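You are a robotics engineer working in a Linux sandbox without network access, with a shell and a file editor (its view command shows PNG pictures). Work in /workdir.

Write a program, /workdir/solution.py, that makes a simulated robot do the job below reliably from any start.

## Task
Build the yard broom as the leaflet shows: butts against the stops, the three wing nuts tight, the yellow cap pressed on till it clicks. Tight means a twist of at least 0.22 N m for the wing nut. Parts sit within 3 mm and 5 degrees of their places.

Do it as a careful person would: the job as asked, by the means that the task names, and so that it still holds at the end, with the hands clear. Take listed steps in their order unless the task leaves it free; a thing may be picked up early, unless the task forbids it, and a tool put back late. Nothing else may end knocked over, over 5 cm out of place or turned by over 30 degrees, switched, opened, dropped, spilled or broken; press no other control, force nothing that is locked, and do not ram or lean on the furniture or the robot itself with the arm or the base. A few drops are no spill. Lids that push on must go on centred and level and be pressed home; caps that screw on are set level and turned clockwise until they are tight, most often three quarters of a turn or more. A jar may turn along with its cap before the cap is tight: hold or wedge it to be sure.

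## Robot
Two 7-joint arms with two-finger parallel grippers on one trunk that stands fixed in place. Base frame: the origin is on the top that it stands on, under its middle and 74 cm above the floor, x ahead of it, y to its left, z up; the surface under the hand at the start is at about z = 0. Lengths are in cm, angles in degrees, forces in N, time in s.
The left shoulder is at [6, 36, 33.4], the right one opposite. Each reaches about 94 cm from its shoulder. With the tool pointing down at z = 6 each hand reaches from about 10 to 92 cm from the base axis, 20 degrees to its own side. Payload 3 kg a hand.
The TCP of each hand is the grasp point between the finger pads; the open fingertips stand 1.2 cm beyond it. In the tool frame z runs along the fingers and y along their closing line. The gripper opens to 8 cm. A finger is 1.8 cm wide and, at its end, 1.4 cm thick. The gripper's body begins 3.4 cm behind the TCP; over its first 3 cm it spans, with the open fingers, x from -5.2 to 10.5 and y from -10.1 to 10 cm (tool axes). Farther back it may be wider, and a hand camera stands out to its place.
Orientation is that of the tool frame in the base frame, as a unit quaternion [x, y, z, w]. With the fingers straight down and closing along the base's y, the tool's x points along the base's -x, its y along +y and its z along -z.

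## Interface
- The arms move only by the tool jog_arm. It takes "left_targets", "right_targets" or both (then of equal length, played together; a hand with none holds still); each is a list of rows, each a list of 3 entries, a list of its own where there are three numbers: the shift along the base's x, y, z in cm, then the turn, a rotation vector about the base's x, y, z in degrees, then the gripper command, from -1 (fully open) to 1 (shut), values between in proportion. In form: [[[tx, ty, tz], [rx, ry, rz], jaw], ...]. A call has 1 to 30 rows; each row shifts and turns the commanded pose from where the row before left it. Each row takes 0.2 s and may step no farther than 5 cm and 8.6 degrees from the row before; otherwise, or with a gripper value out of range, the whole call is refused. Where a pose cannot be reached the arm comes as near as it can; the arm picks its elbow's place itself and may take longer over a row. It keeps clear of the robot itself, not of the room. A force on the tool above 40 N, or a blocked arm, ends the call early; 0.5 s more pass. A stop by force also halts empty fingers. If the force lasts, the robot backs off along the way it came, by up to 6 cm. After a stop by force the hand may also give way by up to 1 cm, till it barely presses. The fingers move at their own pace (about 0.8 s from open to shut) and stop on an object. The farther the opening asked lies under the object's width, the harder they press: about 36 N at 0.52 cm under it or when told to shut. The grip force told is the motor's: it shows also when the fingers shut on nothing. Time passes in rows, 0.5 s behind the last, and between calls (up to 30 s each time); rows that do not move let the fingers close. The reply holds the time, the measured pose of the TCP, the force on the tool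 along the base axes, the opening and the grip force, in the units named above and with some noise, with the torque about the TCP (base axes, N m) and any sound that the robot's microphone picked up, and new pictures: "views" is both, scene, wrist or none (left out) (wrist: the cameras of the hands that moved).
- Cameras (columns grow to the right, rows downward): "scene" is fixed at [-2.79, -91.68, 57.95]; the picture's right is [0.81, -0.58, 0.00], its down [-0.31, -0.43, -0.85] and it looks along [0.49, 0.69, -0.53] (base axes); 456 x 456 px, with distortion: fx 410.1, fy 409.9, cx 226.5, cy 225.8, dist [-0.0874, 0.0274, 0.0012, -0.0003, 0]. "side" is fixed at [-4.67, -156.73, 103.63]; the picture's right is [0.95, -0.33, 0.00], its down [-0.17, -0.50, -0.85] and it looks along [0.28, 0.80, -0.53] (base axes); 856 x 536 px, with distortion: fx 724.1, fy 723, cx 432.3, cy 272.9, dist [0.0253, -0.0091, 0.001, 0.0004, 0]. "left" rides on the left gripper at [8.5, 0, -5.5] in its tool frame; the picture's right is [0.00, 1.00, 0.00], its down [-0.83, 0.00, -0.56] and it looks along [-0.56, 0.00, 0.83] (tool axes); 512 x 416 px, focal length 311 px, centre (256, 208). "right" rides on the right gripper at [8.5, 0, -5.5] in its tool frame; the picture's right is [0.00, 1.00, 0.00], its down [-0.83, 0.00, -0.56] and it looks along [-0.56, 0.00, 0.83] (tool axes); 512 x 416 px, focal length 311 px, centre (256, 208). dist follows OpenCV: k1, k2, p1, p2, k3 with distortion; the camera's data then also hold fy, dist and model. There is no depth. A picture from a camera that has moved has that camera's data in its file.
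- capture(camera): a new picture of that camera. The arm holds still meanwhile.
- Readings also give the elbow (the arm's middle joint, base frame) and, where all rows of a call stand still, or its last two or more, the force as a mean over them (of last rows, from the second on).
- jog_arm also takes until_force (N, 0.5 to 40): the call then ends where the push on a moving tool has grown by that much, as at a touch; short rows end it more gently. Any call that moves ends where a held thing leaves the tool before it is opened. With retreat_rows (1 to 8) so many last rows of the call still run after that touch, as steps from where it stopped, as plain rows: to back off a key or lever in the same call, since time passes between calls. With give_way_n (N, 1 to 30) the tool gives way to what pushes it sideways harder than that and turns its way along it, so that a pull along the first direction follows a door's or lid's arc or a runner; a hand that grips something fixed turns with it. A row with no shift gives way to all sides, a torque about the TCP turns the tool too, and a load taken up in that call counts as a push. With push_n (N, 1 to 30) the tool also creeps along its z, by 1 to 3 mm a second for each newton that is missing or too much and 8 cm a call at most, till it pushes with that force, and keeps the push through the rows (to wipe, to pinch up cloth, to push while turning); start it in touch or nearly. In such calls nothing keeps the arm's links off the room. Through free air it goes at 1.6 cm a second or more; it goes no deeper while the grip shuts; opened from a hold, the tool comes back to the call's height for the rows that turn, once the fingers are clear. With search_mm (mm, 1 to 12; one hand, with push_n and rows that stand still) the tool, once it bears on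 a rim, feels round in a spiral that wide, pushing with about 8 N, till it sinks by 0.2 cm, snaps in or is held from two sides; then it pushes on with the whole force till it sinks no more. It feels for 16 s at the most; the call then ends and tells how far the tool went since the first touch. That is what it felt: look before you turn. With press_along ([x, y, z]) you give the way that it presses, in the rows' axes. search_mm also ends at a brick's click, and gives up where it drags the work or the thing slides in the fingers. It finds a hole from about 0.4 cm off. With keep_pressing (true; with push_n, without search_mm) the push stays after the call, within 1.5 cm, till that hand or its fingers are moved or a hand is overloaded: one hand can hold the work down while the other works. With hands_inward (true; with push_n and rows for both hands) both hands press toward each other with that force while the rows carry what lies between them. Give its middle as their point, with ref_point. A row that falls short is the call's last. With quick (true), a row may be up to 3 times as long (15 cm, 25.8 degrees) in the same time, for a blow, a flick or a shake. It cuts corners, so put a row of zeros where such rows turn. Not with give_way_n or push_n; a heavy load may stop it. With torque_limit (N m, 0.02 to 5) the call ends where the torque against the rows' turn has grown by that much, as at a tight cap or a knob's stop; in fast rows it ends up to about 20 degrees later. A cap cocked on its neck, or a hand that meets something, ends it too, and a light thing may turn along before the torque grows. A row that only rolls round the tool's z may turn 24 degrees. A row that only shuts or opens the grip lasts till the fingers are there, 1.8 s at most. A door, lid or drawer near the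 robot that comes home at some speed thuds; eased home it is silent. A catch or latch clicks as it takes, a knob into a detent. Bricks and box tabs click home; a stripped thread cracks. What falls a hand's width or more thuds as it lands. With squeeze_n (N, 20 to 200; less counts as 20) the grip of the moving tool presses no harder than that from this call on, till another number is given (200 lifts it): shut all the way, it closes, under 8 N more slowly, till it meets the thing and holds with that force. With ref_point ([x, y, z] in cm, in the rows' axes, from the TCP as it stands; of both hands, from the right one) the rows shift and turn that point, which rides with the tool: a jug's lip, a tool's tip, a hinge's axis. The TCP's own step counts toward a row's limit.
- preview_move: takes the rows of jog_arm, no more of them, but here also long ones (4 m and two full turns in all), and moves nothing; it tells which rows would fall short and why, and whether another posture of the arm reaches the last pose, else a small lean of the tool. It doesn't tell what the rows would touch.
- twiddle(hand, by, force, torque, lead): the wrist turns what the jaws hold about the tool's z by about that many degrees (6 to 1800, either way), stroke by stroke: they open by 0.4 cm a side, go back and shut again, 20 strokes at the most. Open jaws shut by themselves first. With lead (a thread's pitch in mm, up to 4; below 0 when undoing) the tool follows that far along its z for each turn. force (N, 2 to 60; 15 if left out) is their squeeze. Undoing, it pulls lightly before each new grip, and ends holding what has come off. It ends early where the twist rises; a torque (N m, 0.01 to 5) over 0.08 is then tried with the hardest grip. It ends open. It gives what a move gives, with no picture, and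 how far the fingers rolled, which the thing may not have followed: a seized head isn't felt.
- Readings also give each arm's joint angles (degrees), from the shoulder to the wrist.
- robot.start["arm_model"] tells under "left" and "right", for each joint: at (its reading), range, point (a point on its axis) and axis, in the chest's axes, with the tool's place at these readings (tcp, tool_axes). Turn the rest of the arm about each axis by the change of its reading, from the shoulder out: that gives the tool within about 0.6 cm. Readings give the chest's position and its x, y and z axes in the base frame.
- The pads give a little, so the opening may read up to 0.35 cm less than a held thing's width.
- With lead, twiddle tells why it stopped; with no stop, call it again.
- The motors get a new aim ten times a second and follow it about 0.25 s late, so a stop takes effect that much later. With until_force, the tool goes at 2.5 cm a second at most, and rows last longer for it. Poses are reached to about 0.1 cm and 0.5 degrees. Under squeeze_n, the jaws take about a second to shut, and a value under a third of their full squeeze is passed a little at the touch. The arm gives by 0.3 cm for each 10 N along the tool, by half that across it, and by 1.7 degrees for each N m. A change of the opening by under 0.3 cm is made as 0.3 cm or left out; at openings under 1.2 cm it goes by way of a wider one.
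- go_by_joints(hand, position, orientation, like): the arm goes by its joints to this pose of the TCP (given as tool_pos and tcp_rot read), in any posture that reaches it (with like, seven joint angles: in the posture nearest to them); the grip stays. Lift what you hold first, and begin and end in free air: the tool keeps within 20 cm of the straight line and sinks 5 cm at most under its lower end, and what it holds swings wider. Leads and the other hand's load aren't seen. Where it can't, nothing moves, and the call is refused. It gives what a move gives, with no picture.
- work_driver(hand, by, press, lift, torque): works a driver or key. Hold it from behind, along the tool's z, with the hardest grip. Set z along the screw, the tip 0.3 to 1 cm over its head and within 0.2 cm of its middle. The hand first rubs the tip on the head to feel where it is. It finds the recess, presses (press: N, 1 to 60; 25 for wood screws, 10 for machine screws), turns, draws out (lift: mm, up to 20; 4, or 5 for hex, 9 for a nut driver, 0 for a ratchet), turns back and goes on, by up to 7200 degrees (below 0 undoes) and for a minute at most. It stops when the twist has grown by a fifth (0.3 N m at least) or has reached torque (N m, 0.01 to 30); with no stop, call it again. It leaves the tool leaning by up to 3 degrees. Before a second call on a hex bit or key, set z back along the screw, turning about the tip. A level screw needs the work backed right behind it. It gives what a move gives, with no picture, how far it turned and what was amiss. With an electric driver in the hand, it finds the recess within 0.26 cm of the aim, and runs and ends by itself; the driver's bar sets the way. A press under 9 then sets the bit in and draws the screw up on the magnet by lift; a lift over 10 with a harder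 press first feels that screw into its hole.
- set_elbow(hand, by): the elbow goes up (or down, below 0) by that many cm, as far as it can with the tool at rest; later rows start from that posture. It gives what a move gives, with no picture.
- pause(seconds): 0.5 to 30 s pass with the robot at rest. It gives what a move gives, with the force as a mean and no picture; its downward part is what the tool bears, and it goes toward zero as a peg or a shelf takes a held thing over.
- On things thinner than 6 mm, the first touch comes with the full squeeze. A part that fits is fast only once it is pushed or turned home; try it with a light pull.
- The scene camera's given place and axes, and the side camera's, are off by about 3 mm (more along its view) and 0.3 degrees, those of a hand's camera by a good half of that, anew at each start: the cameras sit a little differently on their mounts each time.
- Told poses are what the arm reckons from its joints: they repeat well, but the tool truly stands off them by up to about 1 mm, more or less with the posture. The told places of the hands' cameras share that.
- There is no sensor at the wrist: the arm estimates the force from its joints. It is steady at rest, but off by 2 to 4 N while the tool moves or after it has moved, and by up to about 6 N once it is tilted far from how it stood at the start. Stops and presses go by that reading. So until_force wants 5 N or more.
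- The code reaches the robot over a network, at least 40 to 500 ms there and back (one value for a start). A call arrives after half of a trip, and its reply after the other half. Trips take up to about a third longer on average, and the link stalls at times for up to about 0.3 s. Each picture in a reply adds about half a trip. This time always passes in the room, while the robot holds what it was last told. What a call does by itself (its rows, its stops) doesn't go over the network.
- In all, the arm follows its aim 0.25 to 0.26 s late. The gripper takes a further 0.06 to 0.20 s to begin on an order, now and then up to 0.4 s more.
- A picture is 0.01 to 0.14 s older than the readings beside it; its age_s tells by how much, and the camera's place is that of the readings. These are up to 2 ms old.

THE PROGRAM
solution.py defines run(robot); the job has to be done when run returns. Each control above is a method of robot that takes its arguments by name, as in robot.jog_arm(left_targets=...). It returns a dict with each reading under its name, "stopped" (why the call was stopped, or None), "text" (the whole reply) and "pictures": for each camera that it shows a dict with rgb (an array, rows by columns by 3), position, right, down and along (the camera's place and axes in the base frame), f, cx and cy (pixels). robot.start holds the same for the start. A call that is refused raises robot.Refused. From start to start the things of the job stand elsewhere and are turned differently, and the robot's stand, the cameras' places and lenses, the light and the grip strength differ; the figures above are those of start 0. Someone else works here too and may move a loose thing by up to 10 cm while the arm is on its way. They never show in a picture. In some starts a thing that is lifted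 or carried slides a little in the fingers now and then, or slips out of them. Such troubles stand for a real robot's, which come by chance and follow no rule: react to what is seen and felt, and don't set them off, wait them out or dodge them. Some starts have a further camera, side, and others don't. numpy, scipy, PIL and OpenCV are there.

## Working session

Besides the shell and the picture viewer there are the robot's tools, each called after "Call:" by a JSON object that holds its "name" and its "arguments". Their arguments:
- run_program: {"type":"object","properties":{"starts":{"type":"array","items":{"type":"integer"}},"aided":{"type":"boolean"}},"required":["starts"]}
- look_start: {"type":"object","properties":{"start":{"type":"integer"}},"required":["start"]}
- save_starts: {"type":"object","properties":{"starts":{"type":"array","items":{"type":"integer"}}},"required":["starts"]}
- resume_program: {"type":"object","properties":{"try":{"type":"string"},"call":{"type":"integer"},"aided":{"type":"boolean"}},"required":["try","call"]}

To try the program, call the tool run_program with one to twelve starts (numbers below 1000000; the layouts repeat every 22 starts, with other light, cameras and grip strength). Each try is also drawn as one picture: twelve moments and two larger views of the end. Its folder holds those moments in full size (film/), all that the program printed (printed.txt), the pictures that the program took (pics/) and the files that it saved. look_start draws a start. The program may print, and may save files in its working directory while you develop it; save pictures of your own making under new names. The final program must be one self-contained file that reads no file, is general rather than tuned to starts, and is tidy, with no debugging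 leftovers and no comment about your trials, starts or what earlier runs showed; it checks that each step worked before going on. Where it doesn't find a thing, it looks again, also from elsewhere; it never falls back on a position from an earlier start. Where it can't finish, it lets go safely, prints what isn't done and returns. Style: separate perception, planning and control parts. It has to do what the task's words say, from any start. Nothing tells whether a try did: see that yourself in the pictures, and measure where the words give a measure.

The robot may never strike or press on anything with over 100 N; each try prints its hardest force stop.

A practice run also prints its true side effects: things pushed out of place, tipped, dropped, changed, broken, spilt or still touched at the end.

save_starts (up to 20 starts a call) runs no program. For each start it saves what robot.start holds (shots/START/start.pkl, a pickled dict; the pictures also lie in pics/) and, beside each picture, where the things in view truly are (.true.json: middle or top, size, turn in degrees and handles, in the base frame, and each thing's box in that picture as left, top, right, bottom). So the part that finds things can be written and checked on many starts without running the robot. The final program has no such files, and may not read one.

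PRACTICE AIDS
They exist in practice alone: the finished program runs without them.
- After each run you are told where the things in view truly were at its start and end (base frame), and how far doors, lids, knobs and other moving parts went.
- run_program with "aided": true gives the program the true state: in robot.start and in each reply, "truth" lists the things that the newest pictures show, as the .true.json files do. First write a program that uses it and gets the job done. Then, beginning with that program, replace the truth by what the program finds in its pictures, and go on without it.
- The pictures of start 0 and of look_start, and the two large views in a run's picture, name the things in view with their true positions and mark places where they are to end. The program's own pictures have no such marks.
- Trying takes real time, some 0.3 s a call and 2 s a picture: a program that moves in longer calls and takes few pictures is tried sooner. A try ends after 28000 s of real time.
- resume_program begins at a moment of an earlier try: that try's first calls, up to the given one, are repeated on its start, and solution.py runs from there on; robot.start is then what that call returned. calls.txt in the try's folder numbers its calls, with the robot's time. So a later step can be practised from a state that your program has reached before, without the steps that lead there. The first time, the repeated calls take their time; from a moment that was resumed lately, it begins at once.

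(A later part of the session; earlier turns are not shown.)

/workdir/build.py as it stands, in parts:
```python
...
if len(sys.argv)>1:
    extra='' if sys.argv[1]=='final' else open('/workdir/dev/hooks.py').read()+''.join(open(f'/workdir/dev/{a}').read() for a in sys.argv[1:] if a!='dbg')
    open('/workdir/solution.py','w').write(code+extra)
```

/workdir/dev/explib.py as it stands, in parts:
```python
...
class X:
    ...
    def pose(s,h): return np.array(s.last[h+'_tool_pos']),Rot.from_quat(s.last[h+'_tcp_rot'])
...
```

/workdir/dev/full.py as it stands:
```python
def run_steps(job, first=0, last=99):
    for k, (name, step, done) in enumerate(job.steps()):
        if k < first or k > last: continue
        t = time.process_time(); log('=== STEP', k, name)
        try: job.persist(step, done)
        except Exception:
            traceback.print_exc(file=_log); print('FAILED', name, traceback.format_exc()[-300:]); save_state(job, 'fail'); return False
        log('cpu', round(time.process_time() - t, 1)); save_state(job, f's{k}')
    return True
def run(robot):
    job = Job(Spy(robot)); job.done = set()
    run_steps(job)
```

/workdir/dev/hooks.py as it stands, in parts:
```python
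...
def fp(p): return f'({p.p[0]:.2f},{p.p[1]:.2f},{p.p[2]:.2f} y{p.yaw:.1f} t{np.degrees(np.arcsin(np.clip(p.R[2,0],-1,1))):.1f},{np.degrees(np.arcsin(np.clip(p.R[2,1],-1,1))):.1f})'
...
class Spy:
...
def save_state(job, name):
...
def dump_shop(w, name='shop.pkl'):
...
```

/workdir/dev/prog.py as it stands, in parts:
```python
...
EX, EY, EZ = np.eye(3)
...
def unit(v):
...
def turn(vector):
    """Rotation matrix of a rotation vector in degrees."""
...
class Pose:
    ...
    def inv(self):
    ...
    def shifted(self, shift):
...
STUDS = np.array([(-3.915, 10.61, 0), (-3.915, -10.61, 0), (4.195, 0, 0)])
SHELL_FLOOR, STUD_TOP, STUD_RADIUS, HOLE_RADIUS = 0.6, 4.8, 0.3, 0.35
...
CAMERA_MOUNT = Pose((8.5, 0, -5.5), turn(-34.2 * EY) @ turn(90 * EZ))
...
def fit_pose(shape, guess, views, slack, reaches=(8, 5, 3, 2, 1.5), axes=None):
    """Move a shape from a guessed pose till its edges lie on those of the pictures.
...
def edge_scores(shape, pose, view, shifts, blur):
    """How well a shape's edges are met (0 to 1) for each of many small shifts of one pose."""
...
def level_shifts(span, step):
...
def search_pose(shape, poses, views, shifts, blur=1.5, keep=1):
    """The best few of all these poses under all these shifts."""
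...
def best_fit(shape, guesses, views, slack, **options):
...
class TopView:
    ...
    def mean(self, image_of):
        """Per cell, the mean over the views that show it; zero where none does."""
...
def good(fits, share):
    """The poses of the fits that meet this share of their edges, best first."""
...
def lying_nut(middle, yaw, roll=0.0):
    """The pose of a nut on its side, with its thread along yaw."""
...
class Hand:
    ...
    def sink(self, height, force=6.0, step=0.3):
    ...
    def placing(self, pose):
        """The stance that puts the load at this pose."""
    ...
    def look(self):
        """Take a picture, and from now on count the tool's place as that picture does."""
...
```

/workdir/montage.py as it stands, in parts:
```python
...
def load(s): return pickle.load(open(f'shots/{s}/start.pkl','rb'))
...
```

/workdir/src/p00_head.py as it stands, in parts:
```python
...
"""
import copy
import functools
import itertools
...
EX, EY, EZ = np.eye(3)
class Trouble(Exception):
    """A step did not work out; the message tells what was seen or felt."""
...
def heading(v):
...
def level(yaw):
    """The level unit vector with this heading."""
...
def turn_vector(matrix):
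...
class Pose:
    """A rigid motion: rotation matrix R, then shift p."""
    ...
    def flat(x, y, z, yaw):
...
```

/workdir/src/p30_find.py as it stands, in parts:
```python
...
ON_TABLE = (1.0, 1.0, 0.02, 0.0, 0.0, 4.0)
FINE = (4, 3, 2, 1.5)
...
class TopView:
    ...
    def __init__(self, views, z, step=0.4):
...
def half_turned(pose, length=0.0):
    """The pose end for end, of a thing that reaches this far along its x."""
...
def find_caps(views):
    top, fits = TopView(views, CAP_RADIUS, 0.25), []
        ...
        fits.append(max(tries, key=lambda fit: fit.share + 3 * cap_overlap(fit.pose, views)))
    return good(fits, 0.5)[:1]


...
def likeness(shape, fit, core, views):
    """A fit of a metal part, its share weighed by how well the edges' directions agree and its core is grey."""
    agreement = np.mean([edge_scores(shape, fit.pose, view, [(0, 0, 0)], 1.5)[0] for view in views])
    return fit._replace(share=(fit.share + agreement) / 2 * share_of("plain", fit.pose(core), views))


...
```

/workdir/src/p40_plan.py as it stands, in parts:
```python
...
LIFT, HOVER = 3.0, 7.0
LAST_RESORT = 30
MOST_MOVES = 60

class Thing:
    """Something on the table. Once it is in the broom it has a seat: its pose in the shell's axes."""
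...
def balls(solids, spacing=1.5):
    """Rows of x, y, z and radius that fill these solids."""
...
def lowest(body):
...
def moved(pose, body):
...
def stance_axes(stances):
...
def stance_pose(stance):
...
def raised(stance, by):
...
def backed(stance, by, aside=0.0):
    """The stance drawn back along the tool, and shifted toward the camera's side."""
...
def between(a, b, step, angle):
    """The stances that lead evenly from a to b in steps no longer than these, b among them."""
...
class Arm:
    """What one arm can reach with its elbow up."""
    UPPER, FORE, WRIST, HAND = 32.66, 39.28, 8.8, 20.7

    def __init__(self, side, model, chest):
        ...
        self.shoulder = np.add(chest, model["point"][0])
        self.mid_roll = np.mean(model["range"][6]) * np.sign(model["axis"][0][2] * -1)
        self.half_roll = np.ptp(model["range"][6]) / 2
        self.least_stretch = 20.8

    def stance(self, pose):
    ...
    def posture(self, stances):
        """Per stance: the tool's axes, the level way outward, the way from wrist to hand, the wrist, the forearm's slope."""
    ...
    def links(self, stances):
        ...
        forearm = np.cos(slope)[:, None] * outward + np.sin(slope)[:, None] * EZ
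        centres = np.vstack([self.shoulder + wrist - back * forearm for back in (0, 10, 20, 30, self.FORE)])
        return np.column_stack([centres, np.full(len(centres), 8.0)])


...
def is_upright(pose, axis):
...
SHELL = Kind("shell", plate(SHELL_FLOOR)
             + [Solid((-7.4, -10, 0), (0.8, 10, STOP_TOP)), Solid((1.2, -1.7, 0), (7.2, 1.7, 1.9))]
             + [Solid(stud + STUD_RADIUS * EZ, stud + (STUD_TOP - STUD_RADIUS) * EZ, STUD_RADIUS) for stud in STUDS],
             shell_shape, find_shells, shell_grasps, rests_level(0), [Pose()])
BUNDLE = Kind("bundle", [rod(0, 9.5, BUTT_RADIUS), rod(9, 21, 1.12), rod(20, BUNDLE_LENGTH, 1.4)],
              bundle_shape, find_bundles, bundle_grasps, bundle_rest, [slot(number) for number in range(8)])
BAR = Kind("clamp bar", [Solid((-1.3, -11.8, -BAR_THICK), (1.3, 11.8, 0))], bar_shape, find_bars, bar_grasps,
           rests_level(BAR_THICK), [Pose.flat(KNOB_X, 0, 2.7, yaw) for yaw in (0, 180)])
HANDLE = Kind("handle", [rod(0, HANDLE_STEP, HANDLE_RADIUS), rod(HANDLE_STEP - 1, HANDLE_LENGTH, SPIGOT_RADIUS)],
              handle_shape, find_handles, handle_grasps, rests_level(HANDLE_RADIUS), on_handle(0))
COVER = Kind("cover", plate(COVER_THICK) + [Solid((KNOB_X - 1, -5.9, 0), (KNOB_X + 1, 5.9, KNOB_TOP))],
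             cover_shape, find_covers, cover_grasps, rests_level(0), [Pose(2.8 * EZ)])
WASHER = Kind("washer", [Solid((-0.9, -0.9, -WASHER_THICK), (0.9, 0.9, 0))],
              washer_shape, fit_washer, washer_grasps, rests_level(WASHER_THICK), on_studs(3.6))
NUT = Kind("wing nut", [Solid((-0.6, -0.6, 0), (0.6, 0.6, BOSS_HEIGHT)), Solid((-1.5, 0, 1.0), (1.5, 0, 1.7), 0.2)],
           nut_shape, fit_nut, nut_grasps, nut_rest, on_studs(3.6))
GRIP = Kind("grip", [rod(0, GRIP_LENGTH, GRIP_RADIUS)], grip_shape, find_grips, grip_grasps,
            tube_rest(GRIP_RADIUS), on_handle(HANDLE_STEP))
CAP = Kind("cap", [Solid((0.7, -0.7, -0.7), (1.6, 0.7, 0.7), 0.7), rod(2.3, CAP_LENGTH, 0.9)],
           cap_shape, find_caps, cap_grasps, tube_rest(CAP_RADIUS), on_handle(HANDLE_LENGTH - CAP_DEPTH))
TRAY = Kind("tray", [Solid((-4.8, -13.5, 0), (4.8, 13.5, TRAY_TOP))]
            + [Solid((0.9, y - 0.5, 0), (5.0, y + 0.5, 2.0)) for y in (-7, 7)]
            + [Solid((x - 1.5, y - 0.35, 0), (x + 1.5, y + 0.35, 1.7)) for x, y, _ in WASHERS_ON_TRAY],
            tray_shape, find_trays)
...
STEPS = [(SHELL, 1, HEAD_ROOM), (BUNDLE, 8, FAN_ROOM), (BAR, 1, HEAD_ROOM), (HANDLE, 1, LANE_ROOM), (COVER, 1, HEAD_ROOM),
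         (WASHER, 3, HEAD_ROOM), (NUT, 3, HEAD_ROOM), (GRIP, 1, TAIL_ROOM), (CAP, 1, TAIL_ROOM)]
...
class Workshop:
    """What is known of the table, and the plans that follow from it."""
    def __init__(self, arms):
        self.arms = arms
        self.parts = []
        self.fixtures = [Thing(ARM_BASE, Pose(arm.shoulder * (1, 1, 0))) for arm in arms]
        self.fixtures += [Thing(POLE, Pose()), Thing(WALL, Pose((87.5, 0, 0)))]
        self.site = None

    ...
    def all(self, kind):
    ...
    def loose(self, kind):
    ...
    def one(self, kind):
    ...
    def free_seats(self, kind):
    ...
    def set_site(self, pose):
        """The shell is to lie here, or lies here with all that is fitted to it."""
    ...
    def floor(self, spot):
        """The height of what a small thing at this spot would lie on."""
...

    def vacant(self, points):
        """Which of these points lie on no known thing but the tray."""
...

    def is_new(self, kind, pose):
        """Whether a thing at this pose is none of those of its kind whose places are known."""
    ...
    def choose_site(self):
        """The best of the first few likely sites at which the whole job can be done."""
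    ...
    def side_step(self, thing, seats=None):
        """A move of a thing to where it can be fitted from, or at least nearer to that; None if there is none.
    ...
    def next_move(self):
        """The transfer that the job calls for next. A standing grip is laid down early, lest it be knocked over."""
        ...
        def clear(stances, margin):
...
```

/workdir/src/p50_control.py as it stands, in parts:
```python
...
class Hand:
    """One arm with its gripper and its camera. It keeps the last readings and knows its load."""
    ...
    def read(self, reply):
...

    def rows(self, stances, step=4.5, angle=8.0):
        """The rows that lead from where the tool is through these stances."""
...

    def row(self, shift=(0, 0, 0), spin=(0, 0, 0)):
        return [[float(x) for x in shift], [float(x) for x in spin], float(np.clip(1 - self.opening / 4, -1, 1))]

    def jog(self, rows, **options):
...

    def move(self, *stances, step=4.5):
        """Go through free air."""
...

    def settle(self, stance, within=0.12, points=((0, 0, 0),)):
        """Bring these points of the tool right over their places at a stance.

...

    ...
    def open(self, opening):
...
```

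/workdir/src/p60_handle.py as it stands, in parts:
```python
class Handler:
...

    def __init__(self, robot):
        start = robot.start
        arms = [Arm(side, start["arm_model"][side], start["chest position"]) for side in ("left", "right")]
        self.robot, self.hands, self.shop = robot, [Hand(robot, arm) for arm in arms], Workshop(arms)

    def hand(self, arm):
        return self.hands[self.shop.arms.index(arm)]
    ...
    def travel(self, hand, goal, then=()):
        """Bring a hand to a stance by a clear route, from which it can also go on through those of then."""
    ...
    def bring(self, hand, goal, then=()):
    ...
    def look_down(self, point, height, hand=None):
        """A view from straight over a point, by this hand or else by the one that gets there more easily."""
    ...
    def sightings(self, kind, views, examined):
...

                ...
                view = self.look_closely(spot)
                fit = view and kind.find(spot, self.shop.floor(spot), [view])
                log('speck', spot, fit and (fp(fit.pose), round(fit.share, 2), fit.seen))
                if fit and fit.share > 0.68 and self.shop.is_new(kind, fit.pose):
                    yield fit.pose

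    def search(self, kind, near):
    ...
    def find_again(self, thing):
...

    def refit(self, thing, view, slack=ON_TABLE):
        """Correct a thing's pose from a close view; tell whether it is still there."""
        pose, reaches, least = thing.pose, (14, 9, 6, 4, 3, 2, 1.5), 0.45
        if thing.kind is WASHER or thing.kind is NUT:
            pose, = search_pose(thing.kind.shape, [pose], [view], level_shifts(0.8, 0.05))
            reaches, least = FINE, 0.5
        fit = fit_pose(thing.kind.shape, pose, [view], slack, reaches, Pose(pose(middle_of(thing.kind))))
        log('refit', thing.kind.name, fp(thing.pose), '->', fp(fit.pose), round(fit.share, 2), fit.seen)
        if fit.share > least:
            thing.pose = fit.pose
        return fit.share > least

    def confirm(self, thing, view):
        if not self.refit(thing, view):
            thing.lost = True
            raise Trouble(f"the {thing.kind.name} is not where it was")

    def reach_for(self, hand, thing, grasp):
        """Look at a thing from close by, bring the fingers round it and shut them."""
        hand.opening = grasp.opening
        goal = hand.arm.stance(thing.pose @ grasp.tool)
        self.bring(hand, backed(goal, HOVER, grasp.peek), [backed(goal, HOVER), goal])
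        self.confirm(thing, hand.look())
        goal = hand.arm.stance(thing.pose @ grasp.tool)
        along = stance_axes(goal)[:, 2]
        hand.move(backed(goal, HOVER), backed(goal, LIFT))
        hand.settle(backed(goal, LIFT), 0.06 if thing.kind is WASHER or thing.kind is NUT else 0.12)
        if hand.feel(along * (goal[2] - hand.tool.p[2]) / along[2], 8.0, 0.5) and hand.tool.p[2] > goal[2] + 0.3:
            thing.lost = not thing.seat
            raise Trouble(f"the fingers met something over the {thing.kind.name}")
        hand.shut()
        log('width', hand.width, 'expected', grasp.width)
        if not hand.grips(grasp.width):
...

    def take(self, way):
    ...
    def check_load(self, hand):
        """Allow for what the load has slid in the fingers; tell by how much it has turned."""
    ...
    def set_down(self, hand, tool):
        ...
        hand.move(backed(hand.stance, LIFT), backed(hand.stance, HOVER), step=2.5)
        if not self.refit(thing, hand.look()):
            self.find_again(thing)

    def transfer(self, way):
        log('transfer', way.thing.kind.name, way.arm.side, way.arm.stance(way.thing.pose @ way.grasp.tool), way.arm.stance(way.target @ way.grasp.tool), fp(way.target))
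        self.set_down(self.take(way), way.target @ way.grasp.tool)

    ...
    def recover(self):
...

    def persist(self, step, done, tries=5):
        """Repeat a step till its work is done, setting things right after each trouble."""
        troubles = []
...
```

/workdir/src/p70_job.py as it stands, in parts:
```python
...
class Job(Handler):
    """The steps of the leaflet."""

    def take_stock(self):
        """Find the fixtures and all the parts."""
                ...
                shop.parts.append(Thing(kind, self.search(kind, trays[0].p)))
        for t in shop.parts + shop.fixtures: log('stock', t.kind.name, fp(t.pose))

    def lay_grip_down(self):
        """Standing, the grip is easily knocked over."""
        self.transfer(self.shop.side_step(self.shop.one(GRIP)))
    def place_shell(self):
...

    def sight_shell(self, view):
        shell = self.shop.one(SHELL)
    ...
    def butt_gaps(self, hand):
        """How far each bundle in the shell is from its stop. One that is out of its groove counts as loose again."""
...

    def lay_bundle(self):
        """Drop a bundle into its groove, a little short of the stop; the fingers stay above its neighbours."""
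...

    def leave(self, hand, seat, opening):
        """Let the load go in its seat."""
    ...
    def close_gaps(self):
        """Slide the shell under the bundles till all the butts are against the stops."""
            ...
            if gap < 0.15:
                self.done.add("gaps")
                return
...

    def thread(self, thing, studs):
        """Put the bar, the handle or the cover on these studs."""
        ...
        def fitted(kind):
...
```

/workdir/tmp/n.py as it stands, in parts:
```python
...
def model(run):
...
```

Call:
{"name": "run_program", "arguments": {"starts": [1]}}

```text
start 1: the program ran to its end; ended at 40 s after 16 calls; force stops 0; side effects: none; picture: runs/025_start1/film.png
truly, at the start (base frame, cm): grooved broom shell middle [31.4, 47.1, 2.4], turned 158.0 degrees; broom bundle middle [12.4, -1.6, 1.2], turned -107.0 degrees; broom bundle middle [24.5, -5.4, 1.2], turned -91.0 degrees; broom bundle middle [31.6, -1.0, 1.2], turned -90.0 degrees; broom bundle middle [36.4, -1.0, 1.2], turned -90.0 degrees; broom bundle middle [41.2, -1.0, 1.2], turned -90.0 degrees; broom bundle middle [46.0, -1.0, 1.2], turned -90.0 degrees; broom bundle middle [50.8, -1.0, 1.2], turned -90.0 degrees; broom bundle middle [60.0, -0.6, 1.2], turned -94.0 degrees; broom handle middle [37.0, 28.1, 1.2], turned 179.0 degrees; handle grip middle [16.5, 24.3, 5.5], turned -122.0 degrees; clamp bar middle [53.9, 45.3, 2.2], turned -1.0 degrees; broom head cover middle [55.1, 74.4, 1.1], turned -68.0 degrees; washer middle [48.6, 57.0, 1.8], turned 89.0 degrees; washer middle [48.5, 52.0, 1.8], turned 89.0 degrees; washer middle [48.4, 47.0, 1.8], turned 89.0 degrees
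truly, at the end (base frame, cm): grooved broom shell middle [31.4, 47.1, 2.4], turned 158.0 degrees; broom bundle middle [12.4, -1.6, 1.2], turned -107.0 degrees; broom bundle middle [24.5, -5.4, 1.2], turned -91.0 degrees; broom bundle middle [31.6, -1.0, 1.2], turned -90.0 degrees; broom bundle middle [36.4, -1.0, 1.2], turned -90.0 degrees; broom bundle middle [41.2, -1.0, 1.2], turned -90.0 degrees; broom bundle middle [46.0, -1.0, 1.2], turned -90.0 degrees; broom bundle middle [50.8, -1.0, 1.2], turned -90.0 degrees; broom bundle middle [60.0, -0.6, 1.2], turned -94.0 degrees; broom handle middle [37.0, 28.1, 1.2], turned 179.0 degrees; handle grip middle [16.5, 24.3, 5.5], turned -122.0 degrees; clamp bar middle [53.9, 45.3, 2.2], turned -1.0 degrees; broom head cover middle [55.1, 74.4, 1.1], turned -68.0 degrees; washer middle [48.6, 57.0, 1.8], turned 89.0 degrees; washer middle [48.5, 52.0, 1.8], turned 89.0 degrees; washer middle [48.4, 47.0, 1.8], turned 89.0 degrees
ok
```

```bash
cd /workdir && sed -E 's/F\[[^]]*\] Mz[^ ]* w[^ ]*//' runs/025_start1/log.txt | cut -c1-230; cat tmp/n6.txt
```

```text
  #1 4.5 R16 [ 30.01 -55.04  40.02] [-39.7   0.1   0.1]  e-16   
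  #2 7.2 L7 [59.94 30.09 30.07] [0.  0.1 0. ]  e0   
move [-11.4, 1.0, 17.7, 122.2, -0.3, 56.8, 6.5] [14.7, 35.19, 64.89] e0.1
  #3 9.8 L10 [50.   -9.98 24.89] [-60.1 -20.3   0.1]  e6   
move [22.4, 37.3, 34.2, 80.9, -21.9, 88.6, -0.9] [26.9, 22.29, 54.41] e6.2
  #4 12.4 L6 [ 25.11 -10.16  29.97] [-89.9 -19.8  -0.1]  e3   
move [22.4, 7.0, 49.2, 115.1, -11.3, 79.7, -13.8] [12.09, 26.7, 64.11] e2.6
  #5 15.4 L12 [36.97 36.16 40.12] [ 0.1 -0.  -0.5]  e-4   
move [-11.1, -46.7, 8.2, 148.8, 6.5, 77.7, -6.7] [-10.79, 31.49, 61.0] e-4.3
  #6 16.2 set_elbow L0 [37.03 36.06 40.08] [-0.1  0.  -0.1]  e-4 {'hand': 'left', 'by': 10}  
set_elbow [-11.0, -46.6, 8.4, 148.8, 6.3, 77.6, -6.7] [-10.79, 31.49, 61.0] e-4.5
clock: 16.2
left_tool_pos: [37.03, 36.06, 40.08]
left_tcp_rot: [0.001, 1.0, -0.001, 0.0]
left_wrist_force: [0.1, 0.3, 1.7]
left_moment: [0.02, -0.05, -0.08]
left_width: 7.99
left_grip_force: 0.0
left_
  #7 18.8 L6 [59.92 30.15 30.04] [-0.1  0.  -0.1]  e0   
move [-11.2, 1.0, 17.5, 122.2, -0.3, 56.8, 6.3] [14.69, 35.21, 64.91] e0.1
  #8 22.1 L10 [ 50.08 -10.02  24.95] [-59.9 -20.    0.3]  e6   
move [22.3, 37.2, 34.3, 81.1, -22.1, 88.3, -0.7] [26.9, 22.41, 54.51] e6.3
  #9 24.6 L6 [ 25.02 -10.17  30.  ] [-89.9 -20.    0.1]  e3   
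move [22.4, 7.1, 49.4, 114.9, -11.5, 80.0, -13.5] [12.09, 26.71, 64.1] e2.6
  #10 28.3 L12 [37.   35.96 39.98] [-0.1  0.  -0.2]  e-5   
move [-11.4, -46.8, 8.9, 149.0, 6.8, 77.5, -6.9] [-10.8, 31.31, 61.01] e-4.7
  #11 29.5 go_by_joints L0 [37.04 35.92 40.02] [-0.1  0.  -0.2]  e-0 {'hand': 'left', 'position': [37.0, 35.96, 39.98], 'orientation': [0.000999997500009375, 0.9999975000093749, -0.00199999500001875, 0.0], 'like': [-0.116068925825
gbj [-0.4, -46.1, 0.3, 149.0, 0.4, 77.0, -0.4] [-11.0, 35.79, 61.3] e-0.2
clock: 29.5
left_tool_pos: [37.04, 35.92, 40.02]
left_tcp_rot: [0.001, 1.0, -0.002, 0.0]
left_wrist_force: [-0.7, -0.3, 2.5]
left_moment: [-0.04, -0.15, 0.03]
left_width: 7.99
left_grip_force: 0.1
lef
  #12 32.5 L12 [ 50.02 -10.06  25.  ] [-60.  -20.3  -0. ]  e4   
move [29.9, 34.8, 23.6, 81.1, -16.0, 87.3, -4.2] [25.39, 21.0, 55.0] e4.2
  #13 34.1 go_by_joints L0 [ 50.11 -10.14  25.03] [-59.9 -20.3  -0. ]  e-0 {'hand': 'left', 'position': [50.02, -10.06, 25.0], 'orientation': [0.49221637665676443, 0.8523747010397629, 0.08803870151584405, -0.15306728786277432], 'l
gbj [47.6, 32.9, 0.1, 80.9, -4.3, 86.1, -11.2] [22.2, 18.2, 55.4] e-0.0
clock: 34.1
left_tool_pos: [50.11, -10.14, 25.03]
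left_tcp_rot: [0.491, 0.853, 0.088, -0.153]
left_wrist_force: [0.5, 2.0, 2.1]
left_moment: [-0.33, 0.07, 0.13]
left_width: 7.99
left_grip_force: 0.1
l
  #14 36.4 L8 [35.95 20.06 11.99] [-0.1 -0.1 -0. ]  e1   
move [34.7, -7.6, -7.4, 167.1, -2.5, 20.5, 29.6] [9.79, 34.61, 65.79] e0.6
  #15 37.5 go_by_joints L0 [35.99 20.02 12.  ] [-0.2 -0.2 -0. ]  e0 {'hand': 'left', 'position': [35.95, 20.06, 11.99], 'orientation': [0.0009999990000015002, 0.9999990000015, 0.0, -0.0009999990000015002], 'like': [27.960266269666
gbj [29.1, -7.5, -1.1, 167.0, -0.1, 20.7, 27.9] [9.59, 34.2, 65.82] e0.1
clock: 37.5
left_tool_pos: [35.99, 20.02, 12.0]
left_tcp_rot: [0.002, 1.0, 0.0, -0.002]
left_wrist_force: [0.8, 0.7, 1.5]
left_moment: [-0.09, 0.06, 0.0]
left_width: 7.99
left_grip_force: 0.0
left_joi
  #16 39.6 L8 [70.   30.09 11.93] [ 0.1 -0.3 -0.2]  e-2   
move [12.1, 32.4, -7.3, 105.8, 6.2, 42.4, 1.3] [29.49, 32.0, 55.69] e-1.9
```

```bash
cd /workdir && cat tmp/n6.txt
python3 - <<'E'
p='src/p40_plan.py'; s=open(p).read()
s=s.replace('''        self.mid_roll = np.mean(model["range"][6]) * np.sign(model["axis"][0][2] * -1)
''','''        self.sense = -np.sign(model["axis"][0][2])
        self.mid_roll = np.mean(model["range"][6]) * self.sense
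''')
s=s.replace('''        self.least_stretch = 20.8
''','''        self.cramped = False
''')
s=s.replace('''    UPPER, FORE, WRIST, HAND = 32.66, 39.28, 8.8, 20.7
''','''    UPPER, FORE, WRIST, HAND, LEAST_STRETCH = 32.66, 39.28, 8.8, 20.7, 20.8
''').replace('self.least_stretch','self.LEAST_STRETCH')
s=s.replace('''        centres = np.vstack([self.shoulder + wrist - back * forearm for back in (0, 10, 20, 30, self.FORE)])
        return np.column_stack([centres, np.full(len(centres), 8.0)])
''','''        centres = np.vstack([self.shoulder + wrist - back * forearm + aside * np.cross(outward, EZ)
                             for back in (0, 10, 20, 30, self.FORE) for aside in (-5.5, 5.5)])
        return np.column_stack([centres, np.full(len(centres), 7.0)])

    def squared(self, stance, joints):
        """Joint angles near these that put the elbow in the upright plane through shoulder and hand."""
        outward = heading(self.posture(stance)[1][0])
        return [-self.sense * outward, joints[1], 0.0, joints[3], 0.0, joints[5], self.sense * (stance[3] - outward)]
''')
s=s.replace('''        self.parts = []
        self.fixtures[4:]''','''        self.parts = []
        for arm in self.arms:
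            arm.cramped = wall - arm.shoulder[1] < 42
        self.fixtures[4:]''')
s=s.replace('''    def vacant(self, points):''','''    def floors(self, spot):
        """The heights on which a small thing near this spot may lie."""
        return {self.floor(spot + 1.5 * level(yaw)) for yaw in range(0, 360, 45)}

    def vacant(self, points):''')
open(p,'w').write(s)

p='src/p50_control.py'; s=open(p).read()
old=s[s.index('    def rows(self'):s.index('    def row(self')]
new='''    def path(self, stances, step=4.5, angle=8.0):
        """The stances, a row apart, that lead from where the tool is through these."""
        path = [self.stance]
        for stance in stances:
            path.extend(between(path[-1], stance, step, angle))
        return path[1:]

    def rows(self, stances, step=4.9, angle=8.5):
        poses = [stance_pose(stance) for stance in [self.stance, *self.path(stances, step, angle)]]
        return [self.row(b.p - a.p, turn_vector(b.R @ a.R.T)) for a, b in zip(poses, poses[1:])]

'''
s=s.replace(old,new)
old=s[s.index('    def move(self'):s.index('    def settle(self')]
new='''    def square(self):
        """The elbow drifts sideways as the arm moves about; bring it back while the tool stays."""
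        joints = self.reply[self.side + "_joint angles"]
        if abs(joints[2]) > (8 if self.arm.cramped else 25) and self.tool.p[2] > 7.0:
            with contextlib.suppress(self.robot.Refused):
                self.read(self.robot.go_by_joints(
                    hand=self.side, position=self.reply[self.side + "_tool_pos"],
                    orientation=self.reply[self.side + "_tcp_rot"],
                    like=[float(angle) for angle in self.arm.squared(self.stance, joints)]))

    def move(self, *stances, step=4.5):
        """Go through free air; beside a wall in short legs, so that the elbow cannot drift into it."""
        path, size = self.path(stances, step), 4 if self.arm.cramped else 28
        for first in range(0, len(path), size):
            leg = path[first:first + size]
            self.square()
            self.jog(self.rows(leg))
            if self.stopped or np.linalg.norm(leg[-1][:3] - self.tool.p) > 1.0:
                raise Trouble(f"the {self.side} arm was held up: {self.stopped or 'out of reach'}")

'''
s=s.replace(old,new)
open(p,'w').write(s)
p='src/p00_head.py'; s=open(p).read()
s=s.replace('import copy\n','import contextlib\nimport copy\n'); open(p,'w').write(s)
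p='src/p60_handle.py'; s=open(p).read()
s=s.replace('''                fit = view and kind.find(spot, self.shop.floor(spot), [view])
                log('speck', spot, fit and (fp(fit.pose), round(fit.share, 2), fit.seen))
                if fit and fit.share > 0.68 and self.shop.is_new(kind, fit.pose):
                    yield fit.pose
''','''                fits = [kind.find(spot, floor, [view]) for floor in self.shop.floors(spot) if view]
                log('speck', spot, [(fp(fit.pose), round(fit.share, 2), fit.seen) for fit in fits])
                yield from (pose for pose in good(fits, 0.48)[:1] if self.shop.is_new(kind, pose))
''')
open(p,'w').write(s)
E
python3 build.py
cat > tmp/p2.py <<'E'
import sys; sys.path.insert(0,'/workdir/dev')
from tl import *
buf=[]
def log(*a):
    if a[0]=='   ': buf.append(a[1][:4]+a[2][0].upper()+('' if isinstance(a[3],str) else '>%.0f,%.0f'%tuple(a[3])))
    else:
        t=' '.join(b for b in buf if '>' in b or VERB>400); print('  ',*a,'|',t[-VERB:],flush=True); buf.clear()
prog.log=log; prog.fp=lambda p:f'({p.p[0]:.0f},{p.p[1]:.0f},{p.yaw:.0f})'
import os
VERB=int(os.environ.get('VERB',150))
KINDS={k.name:k for k in vars(prog).values() if isinstance(k,Kind)}
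S0=pickle.load(open('/workdir/shots/0/start.pkl','rb'))
EXTRA={12:[lying_nut((60.5,10,.7),40),Pose.flat(50.3,-3,.8,0)],15:[Pose((43.31,27.72,.7),lying_nut((0,0,0),139.7-90).R)]}
def shop(s,run=None):
    d=run or sorted(glob.glob(f'/workdir/runs/02[234]_start{s}/shop.pkl'))[-1]
    parts,fx=pickle.load(open(d,'rb'))
    w=Workshop([Arm(h,S0['arm_model'][h],S0['chest position']) for h in('left','right')])
    w.parts=[Thing(KINDS[n],Pose(p,R)) for n,p,R in parts]; w.fixtures=[Thing(KINDS[n],Pose(p,R)) for n,p,R in fx]
    if not run:
        if s==18: w.parts=[t for t in w.parts if not(t.kind is NUT and t.pose.p[0]<25)]+[Thing(NUT,Pose((61.46,47.02,.7),lying_nut((0,0,0),-44.5+90).R))]
        w.parts+=[Thing(NUT,p) for p in EXTRA.get(s,[])]
    return w
def plan(s):
    w=shop(s); t=time.time(); print('start',s,'tray',prog.fp(w.one(TRAY).pose))
    try: w.choose_site()
    except Trouble as e: print('  FAIL',e,round(time.time()-t)); return
    print('  ->',prog.fp(w.site),round(time.time()-t),flush=True)
if __name__=='__main__':
    for s in sys.argv[1:]: plan(int(s))
E
export OMP_NUM_THREADS=1 OPENBLAS_NUM_THREADS=1
(python3 tmp/p2.py 2 0 4 6 8 10 12 14 16 18 20 > tmp/pa.txt 2>&1 &); (python3 tmp/p2.py 1 3 5 7 9 11 13 15 17 19 21 > tmp/pb.txt 2>&1 &) ; cat dev/e6.py
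```

```text
0.26 15 35 L 0.18 | 0.26 15 40 U 0.16 | 0.26 15 96 U 0.1 | 0.26 15 139 U 0.0 | 0.26 15 168 U 0.06 | 0.27 15 62 U 0.04 | 0.28 15 152 U 0.15 | 0.3 15 45 U 0.01 | 0.31 10 35 U 0.11 | 0.31 15 122 U 0.2 | 0.31 15 128 U 0.05 | 0.34 18 46 U 0.07 | 0.35 15 71 U 0.07 | 0.39 11 62 L 0.14 | 0.57 4 30 U 0.42 | 0.58 15 27 U 0.38 | 0.6 15 30 U 0.36 | 0.6 2 30 U 0.32 | 0.6 7 24 U 0.44 | 0.61 6 24 U 0.42 | 0.62 10 24 U 0.37 | 0.62 18 24 U 0.32 | 0.63 11 24 U 0.28 | 0.63 17 24 U 0.46 | 0.64 0 24 U 0.46 | 0.64 1 27 U 0.29 | 0.64 17 45 U 0.46 | 0.65 15 56 U 0.25 | 0.65 15 59 U 0.22 | 
[np.float64(0.41), np.float64(0.42), np.float64(0.42), np.float64(0.43), np.float64(0.43), np.float64(0.43), np.float64(0.44), np.float64(0.45), np.float64(0.46), np.float64(0.46), np.float64(0.46), np.float64(0.48)]
def stud_shape(eye):
    return flanks(-0.9*EZ,-0.1*EZ,STUD_RADIUS,STUD_RADIUS,eye,5,"any")+[arc((0,0,0),0.2,16,"any")]
def over(job,hand,stud,yaw):
    sh=job.shop.one(SHELL); top=sh.pose(stud+STUD_TOP*EZ)
    goal=np.r_[top,yaw,0,0]; job.bring(hand,backed(goal,3.5,-6.5)); v=hand.look()
    g,=search_pose(stud_shape,[Pose(top)],[v],level_shifts(0.4,0.04))
    f=fit_pose(stud_shape,g,[v],(0.3,0.3,0.01,0,0,0),(3,2,1.5)); log('stud',top,f.pose.p,f.share); return f.pose.p
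def run(robot):
    job=load_state(robot,'020_start2','cover'); w=job.shop; sh=w.one(SHELL)
    try:
        tray=w.one(TRAY); W=[Thing(WASHER,tray.pose@Pose(p)) for p in WASHERS_ON_TRAY]; w.parts+=W
        N=w.all(NUT); N[2].pose=Pose.flat(50.38,25.25,0.8,2); N[1].pose=lying_nut((51,17,1.5),108)
        wa,stud=W[0],STUDS[1]
        way=job.prepare(wa,[sh.pose@Pose.flat(*stud[:2],3.7,y) for y in range(0,360,30)]); hand=job.hand(way.arm)
        yaw=way.arm.stance(way.target@way.grasp.tool)[3]; top=over(job,hand,stud,yaw)
        job.take(wa,way.arm,way.grasp); job.see_load(hand)
        at=lambda h: hand.arm.stance(Pose(top+(h+0.2)*EZ,way.target.R)@hand.held.inv())
        job.bring(hand,at(2.0)); job.see_load(hand)
        hand.move(at(0.3)); hand.settle(at(0.25),0.04,[hand.held.p]); log('met',hand.sink(at(-1.0)[2],6,0.15)); hand.look()
        hand.open(3.0); wa.pose=Pose(top-1.3*EZ); wa.fitted=True; hand.move(raised(hand.stance,3)); hand.look()
        save_state(job,'washer')
        n=N[2]
        way=job.prepare(n,[Pose(top,turn(y*EZ)) for y in range(0,360,30)]); hand=job.hand(way.arm)
        yaw=way.arm.stance(way.target@way.grasp.tool)[3]; top=over(job,hand,stud,yaw)
        job.take(n,way.arm,way.grasp); job.see_load(hand)
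        at=lambda h: hand.arm.stance(Pose(top+h*EZ,way.target.R)@hand.held.inv())
        job.bring(hand,at(2.0)); job.see_load(hand)
        hand.move(at(0.3)); hand.settle(at(0.25),0.04,[hand.held.p]); log('met',hand.sink(at(-0.6)[2],5,0.05),at(0)); hand.look()
        save_state(job,'nut_on')
        hand.jog([hand.row(spin=-15*EZ)]*12,push_n=4); log(hand.reply['text'][:600]); hand.look()
        for k in range(3):
            hand.open(4.6); hand.jog([hand.row(spin=22.5*EZ)]*8); hand.look(); hand.shut()
            hand.jog([hand.row(spin=-15*EZ)]*12,push_n=4,torque_limit=0.2)
        hand.open(4.6); hand.move(backed(hand.stance,3)); hand.look()
    except Exception: traceback.print_exc(file=_log); traceback.print_exc()
```

```bash
cd /workdir && python3 - <<'E'
p='src/p70_job.py'; s=open(p).read()
head=s[:s.index('    def lay_grip_down')]
head=head.replace('''    def take_stock(self):''','''    def __init__(self, robot):
        super().__init__(robot)
        self.butts_home = False
        self.slack = []

    def take_stock(self):''').replace('''        for t in shop.parts + shop.fixtures: log('stock', t.kind.name, fp(t.pose))
''','''        for t in shop.parts + shop.fixtures: log('stock', t.kind.name, fp(t.pose))
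        dump_shop(shop)
        shop.choose_site()
''')
mid=s[s.index('    def sight_shell'):s.index('    def lay_bundle')]
gaps=s[s.index('    def leave('):s.index('    def thread(')].replace('self.done.add("gaps")','self.butts_home = True')
new=head+'''    def place_shell(self, way):
        self.transfer(way)
        shell = way.thing
        off = self.shop.site.inv() @ shell.pose
        if np.linalg.norm(off.p) > 1.0 or abs(off.yaw) > 3.0:
            raise Trouble("the shell is not where the broom is to be built")
        shell.seat = way.seat
        self.shop.set_site(shell.pose)

'''+mid+'''    def lay_bundle(self, way):
        """Drop a bundle into its groove, a little short of the stop; the fingers stay above its neighbours."""
        hand = self.take(way)
        release = way.target @ Pose((0.5, 0, 0.95), turn(-3 * EY))
        self.bring(hand, raised(hand.placing(release), 5))
        self.check_load(hand)
        hand.move(raised(hand.placing(release), 1.5))
        hand.settle(raised(hand.placing(release), 1.5))
        hand.sink(hand.placing(release)[2], step=0.5)
        self.leave(hand, way.seat, hand.width + 0.9)
        self.butts_home = False
        self.butt_gaps(hand)

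'''+gaps+'''    def thread(self, way):
        """Put the bar, the handle or the cover on its studs."""
        shop, thing, seat, hand = self.shop, way.thing, way.seat, self.hand(way.arm)
        studs = {BAR.name: STUDS[:2], HANDLE.name: STUDS[2:], COVER.name: STUDS}[thing.kind.name]
        rise = STUD_TOP - lowest(moved(seat, balls(thing.kind.solids)))
        holes = seat.inv()(studs + (STUD_TOP - rise) * EZ)
        hand.opening = 8.0
        self.bring(hand, raised(way.arm.stance(way.target @ way.grasp.tool), rise + 4))
        self.sight_shell(hand.look())
        self.take(way)

        def over(height):
            return hand.placing((shop.site @ seat).shifted(height * EZ))

        self.bring(hand, over(rise + 2.0))
        self.check_load(hand)
        for _ in range(4):
            hand.move(over(rise + 0.5))
            self.check_load(hand)
            hand.settle(over(rise + 0.35), 0.045, hand.held(holes))
            if not hand.sink(over(rise - 1.0)[2], step=0.15) and self.check_load(hand) < 1.5:
                break
            hand.move(raised(hand.stance, 2.0))
        else:
            raise Trouble(f"the {thing.kind.name} does not go on its studs")
        hand.sink(over(0)[2], step=0.2)
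        log('seated', (shop.site.inv() @ thing.pose).p)
        self.leave(hand, seat, hand.width + 1.0)
        if not self.refit(thing, hand.look(), (0.3, 0.3, 0.3, 1, 1, 1)):
            log('NOT SEEN')
        log('off', fp((shop.site @ seat).inv() @ thing.pose))
        shop.set_site(shop.site)

    def sight_stud(self, hand, seat, yaw, shape):
        """Correct the broom's place by one stud, as this hand sees it from straight above; tell how well it showed."""
        shop = self.shop
        top = Pose(shop.site(np.r_[seat.p[:2], STUD_TOP]))
        self.bring(hand, backed(np.r_[top.p, yaw, 0, 0], 6.0, -6.5))
        views = [hand.look()]
        fit = best_fit(shape, search_pose(shape, [top], views, level_shifts(0.8, 0.05), 2.0), views,
                       (0.2, 0.2, 0.01, 0, 0, 0), reaches=FINE)
        log('stud', fit.pose.p - top.p, round(fit.share, 2), fit.seen)
        if fit.share > 0.55:
            shop.set_site(shop.site.shifted((fit.pose.p - top.p) * (1, 1, 0)))
        return fit.share > 0.55

    def fit_washer(self, way):
        pass

    def fit_nut(self, way):
        pass

    def push_on(self, way):
        pass

    def advance(self):
        """Do the next thing that the job calls for."""
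        shop = self.shop
        if not shop.site:
            return self.take_stock()
        if not shop.loose(BUNDLE) and not self.butts_home:
            return self.close_gaps()
        way = shop.next_move()
        log('NEXT', way.thing.kind.name, way.arm.side, 'IN' if way.seat else 'aside', way.arm.stance(way.thing.pose @ way.grasp.tool), way.arm.stance(way.target @ way.grasp.tool), fp(way.target))
        fit = {SHELL.name: self.place_shell, BUNDLE.name: self.lay_bundle, WASHER.name: self.fit_washer,
               NUT.name: self.fit_nut, GRIP.name: self.push_on, CAP.name: self.push_on}.get(way.thing.kind.name, self.thread)
        return fit(way) if way.seat else self.transfer(way)

    def progress(self):
        return sum(bool(thing.seat) for thing in self.shop.parts) + bool(self.shop.site) + self.butts_home - len(self.slack) / 2

    def undone(self):
        """What remains to be done, in words."""
        counts = [(count - len(self.shop.fitted(kind)), kind.name) for kind, count, _ in STEPS]
        return ([f"{count} {name} to fit" for count, name in counts if count]
                + ["butts to bring to the stops"] * (not self.butts_home) + ["a wing nut to tighten" for _ in self.slack])

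    def work(self, until=lambda: False):
        """Go on till the job is done, setting things right after each trouble. Give up where nothing comes of that."""
        best, steps, troubles, troubled = 0, 0, 0, False
        while self.undone() and not until():
            try:
                if troubled:
                    self.recover()
                troubled = False
                self.advance()
            except (Trouble, self.robot.Refused) as trouble:
                log('TROUBLE', trouble); traceback.print_exc(file=_log)
                troubled, troubles = True, troubles + 1
                if troubles >= MOST_TROUBLES:
                    raise Trouble(str(trouble))
            steps += 1
            if self.progress() > best:
                best, steps, troubles = self.progress(), 0, 0
                checkpoint(self)
            elif steps > MOST_MOVES / 2:
                raise Trouble("moving things about leads nowhere")
'''
open(p,'w').write(new)

p='src/p40_plan.py'; s=open(p).read()
s=s.replace('MOST_MOVES = 60','MOST_MOVES, MOST_TROUBLES = 60, 6'); open(p,'w').write(s)

p='src/p60_handle.py'; s=open(p).read()
s=s[:s.index('\n    def persist(')]
s=s.replace('good(fits, 0.48)','good(fits, 0.5)')
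old=s[s.index('    def refit('):s.index('    def confirm(')]
new='''    def refit(self, thing, view, slack=ON_TABLE):
        """Correct a thing's pose from a close view; tell whether it is still there."""
        if thing.kind is WASHER or thing.kind is NUT:
            fit = thing.kind.find(thing.middle, self.shop.floor(thing.middle), [view])
            if thing.kind is WASHER or fit.pose.R[:, 0] @ thing.pose.R[:, 0] < 0:
                fit = fit._replace(pose=Pose(fit.pose.p, thing.pose.R) if thing.kind is WASHER else half_turned(fit.pose))
        else:
            fit = fit_pose(thing.kind.shape, thing.pose, [view], slack, (14, 9, 6, 4, 3, 2, 1.5), Pose(thing.middle))
        log('refit', thing.kind.name, fp(thing.pose), '->', fp(fit.pose), round(fit.share, 2), fit.seen)
        if fit.share > 0.45:
            thing.pose = fit.pose
        return fit.share > 0.45

    def top_view(self, hand, thing):
        """A view of a thing from where the hand is or, if that is too slanting to measure by, from above."""
        if unit((hand.tool @ CAMERA_MOUNT).p - thing.middle)[2] < 0.6 and not is_upright(thing.pose, 0):
            with contextlib.suppress(NoWay):
                return self.look_down(thing.middle, 17, hand)
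        return hand.look()

'''
s=s.replace(old,new)
s=s.replace('''        hand.opening = grasp.opening
        goal = hand.arm.stance(thing.pose @ grasp.tool)
        self.bring(hand, backed(goal, HOVER, grasp.peek), [backed(goal, HOVER), goal])
        self.confirm(thing, hand.look())
        goal = hand.arm.stance(thing.pose @ grasp.tool)
        along = stance_axes(goal)[:, 2]
        hand.move(backed(goal, HOVER), backed(goal, LIFT))
''','''        hand.opening = grasp.opening
        goal = hand.arm.stance(thing.pose @ grasp.tool)
        self.bring(hand, backed(goal, HOVER, grasp.peek), [backed(goal, HOVER), goal])
        before = thing.pose
        self.confirm(thing, self.top_view(hand, thing))
        if thing.pose.R[:, 2] @ before.R[:, 2] < 0.8:
            raise Trouble(f"the {thing.kind.name} does not lie as it did")
        hand.opening, goal = grasp.opening, hand.arm.stance(thing.pose @ grasp.tool)
        along = stance_axes(goal)[:, 2]
        if abs(goal[4] - hand.stance[4]) > 5 or abs(goal[3] - hand.stance[3]) > 10:
            self.travel(hand, backed(goal, HOVER), [goal])
        hand.move(backed(goal, HOVER), backed(goal, LIFT))
''')
s=s.replace('if not self.refit(thing, hand.look()):\n            self.find_again(thing)','if not self.refit(thing, self.top_view(hand, thing)):\n            self.find_again(thing)')
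s=s.replace('''        log('transfer', way.thing.kind.name, way.arm.side, way.arm.stance(way.thing.pose @ way.grasp.tool), way.arm.stance(way.target @ way.grasp.tool), fp(way.target))
''','')
open(p,'w').write(s)

p='src/p30_find.py'; s=open(p).read()
s=s.replace('''    agreement = np.mean([edge_scores(shape, fit.pose, view, [(0, 0, 0)], 1.5)[0] for view in views])''','''    agreement = np.mean([edge_scores(shape, fit.pose, view, [(0, 0, 0)], 1.5)[0] for view in views])''')
open(p,'w').write(s)

p='dev/hooks.py'; s=open(p).read()
s+='''def checkpoint(job):
    save_state(job, f'p{job.progress():g}'); log('cpu', round(time.process_time()))
def guarded(job, **kw):
    try: job.work(**kw); print('done' if not job.undone() else 'paused')
    except Exception:
        traceback.print_exc(file=_log); print('FAILED', traceback.format_exc()[-250:]); save_state(job, 'fail')
'''
open(p,'w').write(s)
open('dev/full.py','w').write('''def run(robot):
    job = Job(Spy(robot))
    guarded(job, until=lambda: job.shop.site and job.shop.fitted(COVER))
    w = job.shop
    if not w.fitted(COVER): return
    try:
        for nut in w.all(NUT):
            for _ in range(3):
                if not is_upright(nut.pose, 2):
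                    way = w.side_step(nut, w.free_seats(NUT)); log('NEXT nut', way.arm.side, way.arm.stance(nut.pose @ way.grasp.tool), way.arm.stance(way.target @ way.grasp.tool)); job.transfer(way)
    except Exception: traceback.print_exc(file=_log)
    save_state(job, 'up')
''')
E
python3 build.py full.py; cat tmp/pa.txt tmp/pb.txt
```

```text
start 2 tray (53,29,2)
   site (42,8,94) -5.3 -0.5 | gripL>22,4 handR>68,-20 capR>20,-4 wingR>28,14 bundL>42,40 bundL>20,-16 wingL>60,10 wingL>26,-8
   site (32,9,74) -5.0 -0.8 | gripL>36,58 handL>42,52 capR>50,4 bundL>44,34 wingR>50,-6 wingL>56,10 wingL>54,10
   site (38,8,90) -4.9 0.5 | gripL>20,-2 handR>56,-20 capR>60,10 bundL>42,40 bundL>36,50 wingL>62,2 wingR>58,-22 wingL>56,6 wingL>44,28
  -> (32,9,74) 34
start 0 tray (54,4,3)
   site (34,-1,-82) -4.9 -1.3 | gripR>74,-44 wingL>50,22 bundL>42,-38 wingR>46,-20 bundR>46,-38 capL>16,-2
   site (36,3,-86) -4.8 the wing nut cannot be moved | gripR>18,-2 bundL>42,-38
   site (32,3,74) -3.9 1.5 | gripR>52,26 wingL>46,6 capL>44,-18 handR>62,-34 bundR>42,32 bundL>38,26 bundR>50,-20 bundR>48,-26 wingR>46,-10
start 1 tray (51,45,-2)
   site (40,25,90) -2.3 the washer cannot be moved | gripR>18,-6 bundL>54,0 bundL>24,68 bundL>64,60 bundL>14,68 bundL>40,0 handL>36,74 capL>58,28 bundR>60,2
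   site (42,16,90) 3.8 10.4 | gripR>18,-6 bundL>28,66 bundL>24,70 bundL>64,60 bundL>76,66 bundL>42,-6 capL>60,30 bundR>24,2 wingL>52,64 wingL>56,22 wingL>24,8
   site (42,24,102) 3.9 10.5 | gripR>18,-6 bundL>24,68 bundL>64,60 bundL>32,0 bundL>14,68 handL>36,74 capL>60,30 bundR>24,0 wingL>52,64 wingL>58,24 wingL>28,10
   site (45,18,102) 3.9 the wing nut cannot be moved | gripR>18,-6 bundL>28,66 bundL>30,0 bundL>24,70 bundL>64,60 bundL>76,66 handR>22,32 capL>56,28 bundR>24,0 wingL>52,64
   site (36,15,86) 4.3 10.9 | gripL>24,68 bundL>18,68 bundL>52,62 bundL>32,68 bundL>76,66 bundL>32,-6 capL>50,22 bundR>56,2 wingL>52,64 wingL>58,22 wingL>54,14
  -> (42,16,90) 55
```

Call:
{"name": "run_program", "arguments": {"starts": [2]}}

```text
start 2: the program ran to its end; ended at 1191 s after 923 calls; force stops 0; side effects: none; picture: runs/026_start2/film.png
truly, at the start (base frame, cm): grooved broom shell middle [31.6, 27.9, 2.4], turned -100.0 degrees; broom bundle middle [15.1, -12.5, 1.2], turned -68.0 degrees; broom bundle middle [26.8, -21.0, 1.2], turned -90.0 degrees; broom bundle middle [31.6, -21.0, 1.2], turned -90.0 degrees; broom bundle middle [36.4, -21.0, 1.2], turned -90.0 degrees; broom bundle middle [41.2, -21.0, 1.2], turned -90.0 degrees; broom bundle middle [46.0, -21.0, 1.2], turned -90.0 degrees; broom bundle middle [50.7, -21.6, 1.2], turned -91.0 degrees; broom bundle middle [60.5, -16.3, 1.2], turned -85.0 degrees; broom handle middle [28.5, 13.3, 1.2], turned 179.0 degrees; handle grip middle [69.3, -12.2, 5.5], turned 17.0 degrees; clamp bar middle [55.8, 28.2, 2.2], turned 2.0 degrees; broom head cover middle [62.8, 56.3, 1.1], turned 98.0 degrees; washer middle [49.8, 39.6, 1.8], turned 92.0 degrees; washer middle [50.0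, 34.6, 1.8], turned 92.0 degrees; washer middle [50.1, 29.6, 1.8], turned 92.0 degrees
truly, at the end (base frame, cm): grooved broom shell middle [31.7, 7.7, 2.4], turned 73.0 degrees; broom bundle middle [30.7, -10.6, 1.5], turned -170.0 degrees; broom bundle middle [16.9, -5.7, 1.5], turned -100.0 degrees; broom bundle middle [19.8, -7.0, 1.5], turned 176.0 degrees; broom bundle middle [22.4, -8.1, 1.5], turned 179.0 degrees; broom bundle middle [24.9, -8.9, 1.5], turned -80.0 degrees; broom bundle middle [36.6, -11.7, 1.5], turned -123.0 degrees; broom bundle middle [28.1, -9.9, 1.5], turned -171.0 degrees; broom bundle middle [33.7, -11.2, 1.5], turned -161.0 degrees; broom handle middle [36.9, 24.5, 1.4], turned -107.0 degrees; handle grip middle [32.1, 53.7, 1.5], turned 106.0 degrees; clamp bar middle [30.7, 3.9, 2.6], turned 73.0 degrees; broom head cover middle [31.8, 7.7, 3.9], turned 73.0 degrees; washer middle [49.8, 39.6, 1.8], turned 92.0 degrees; washer middle [50.0, 34.6, 1.8], turned 92.0 degrees; washer middle [50.1, 29.6, 1.8], turned 92.0 degrees
paused
```

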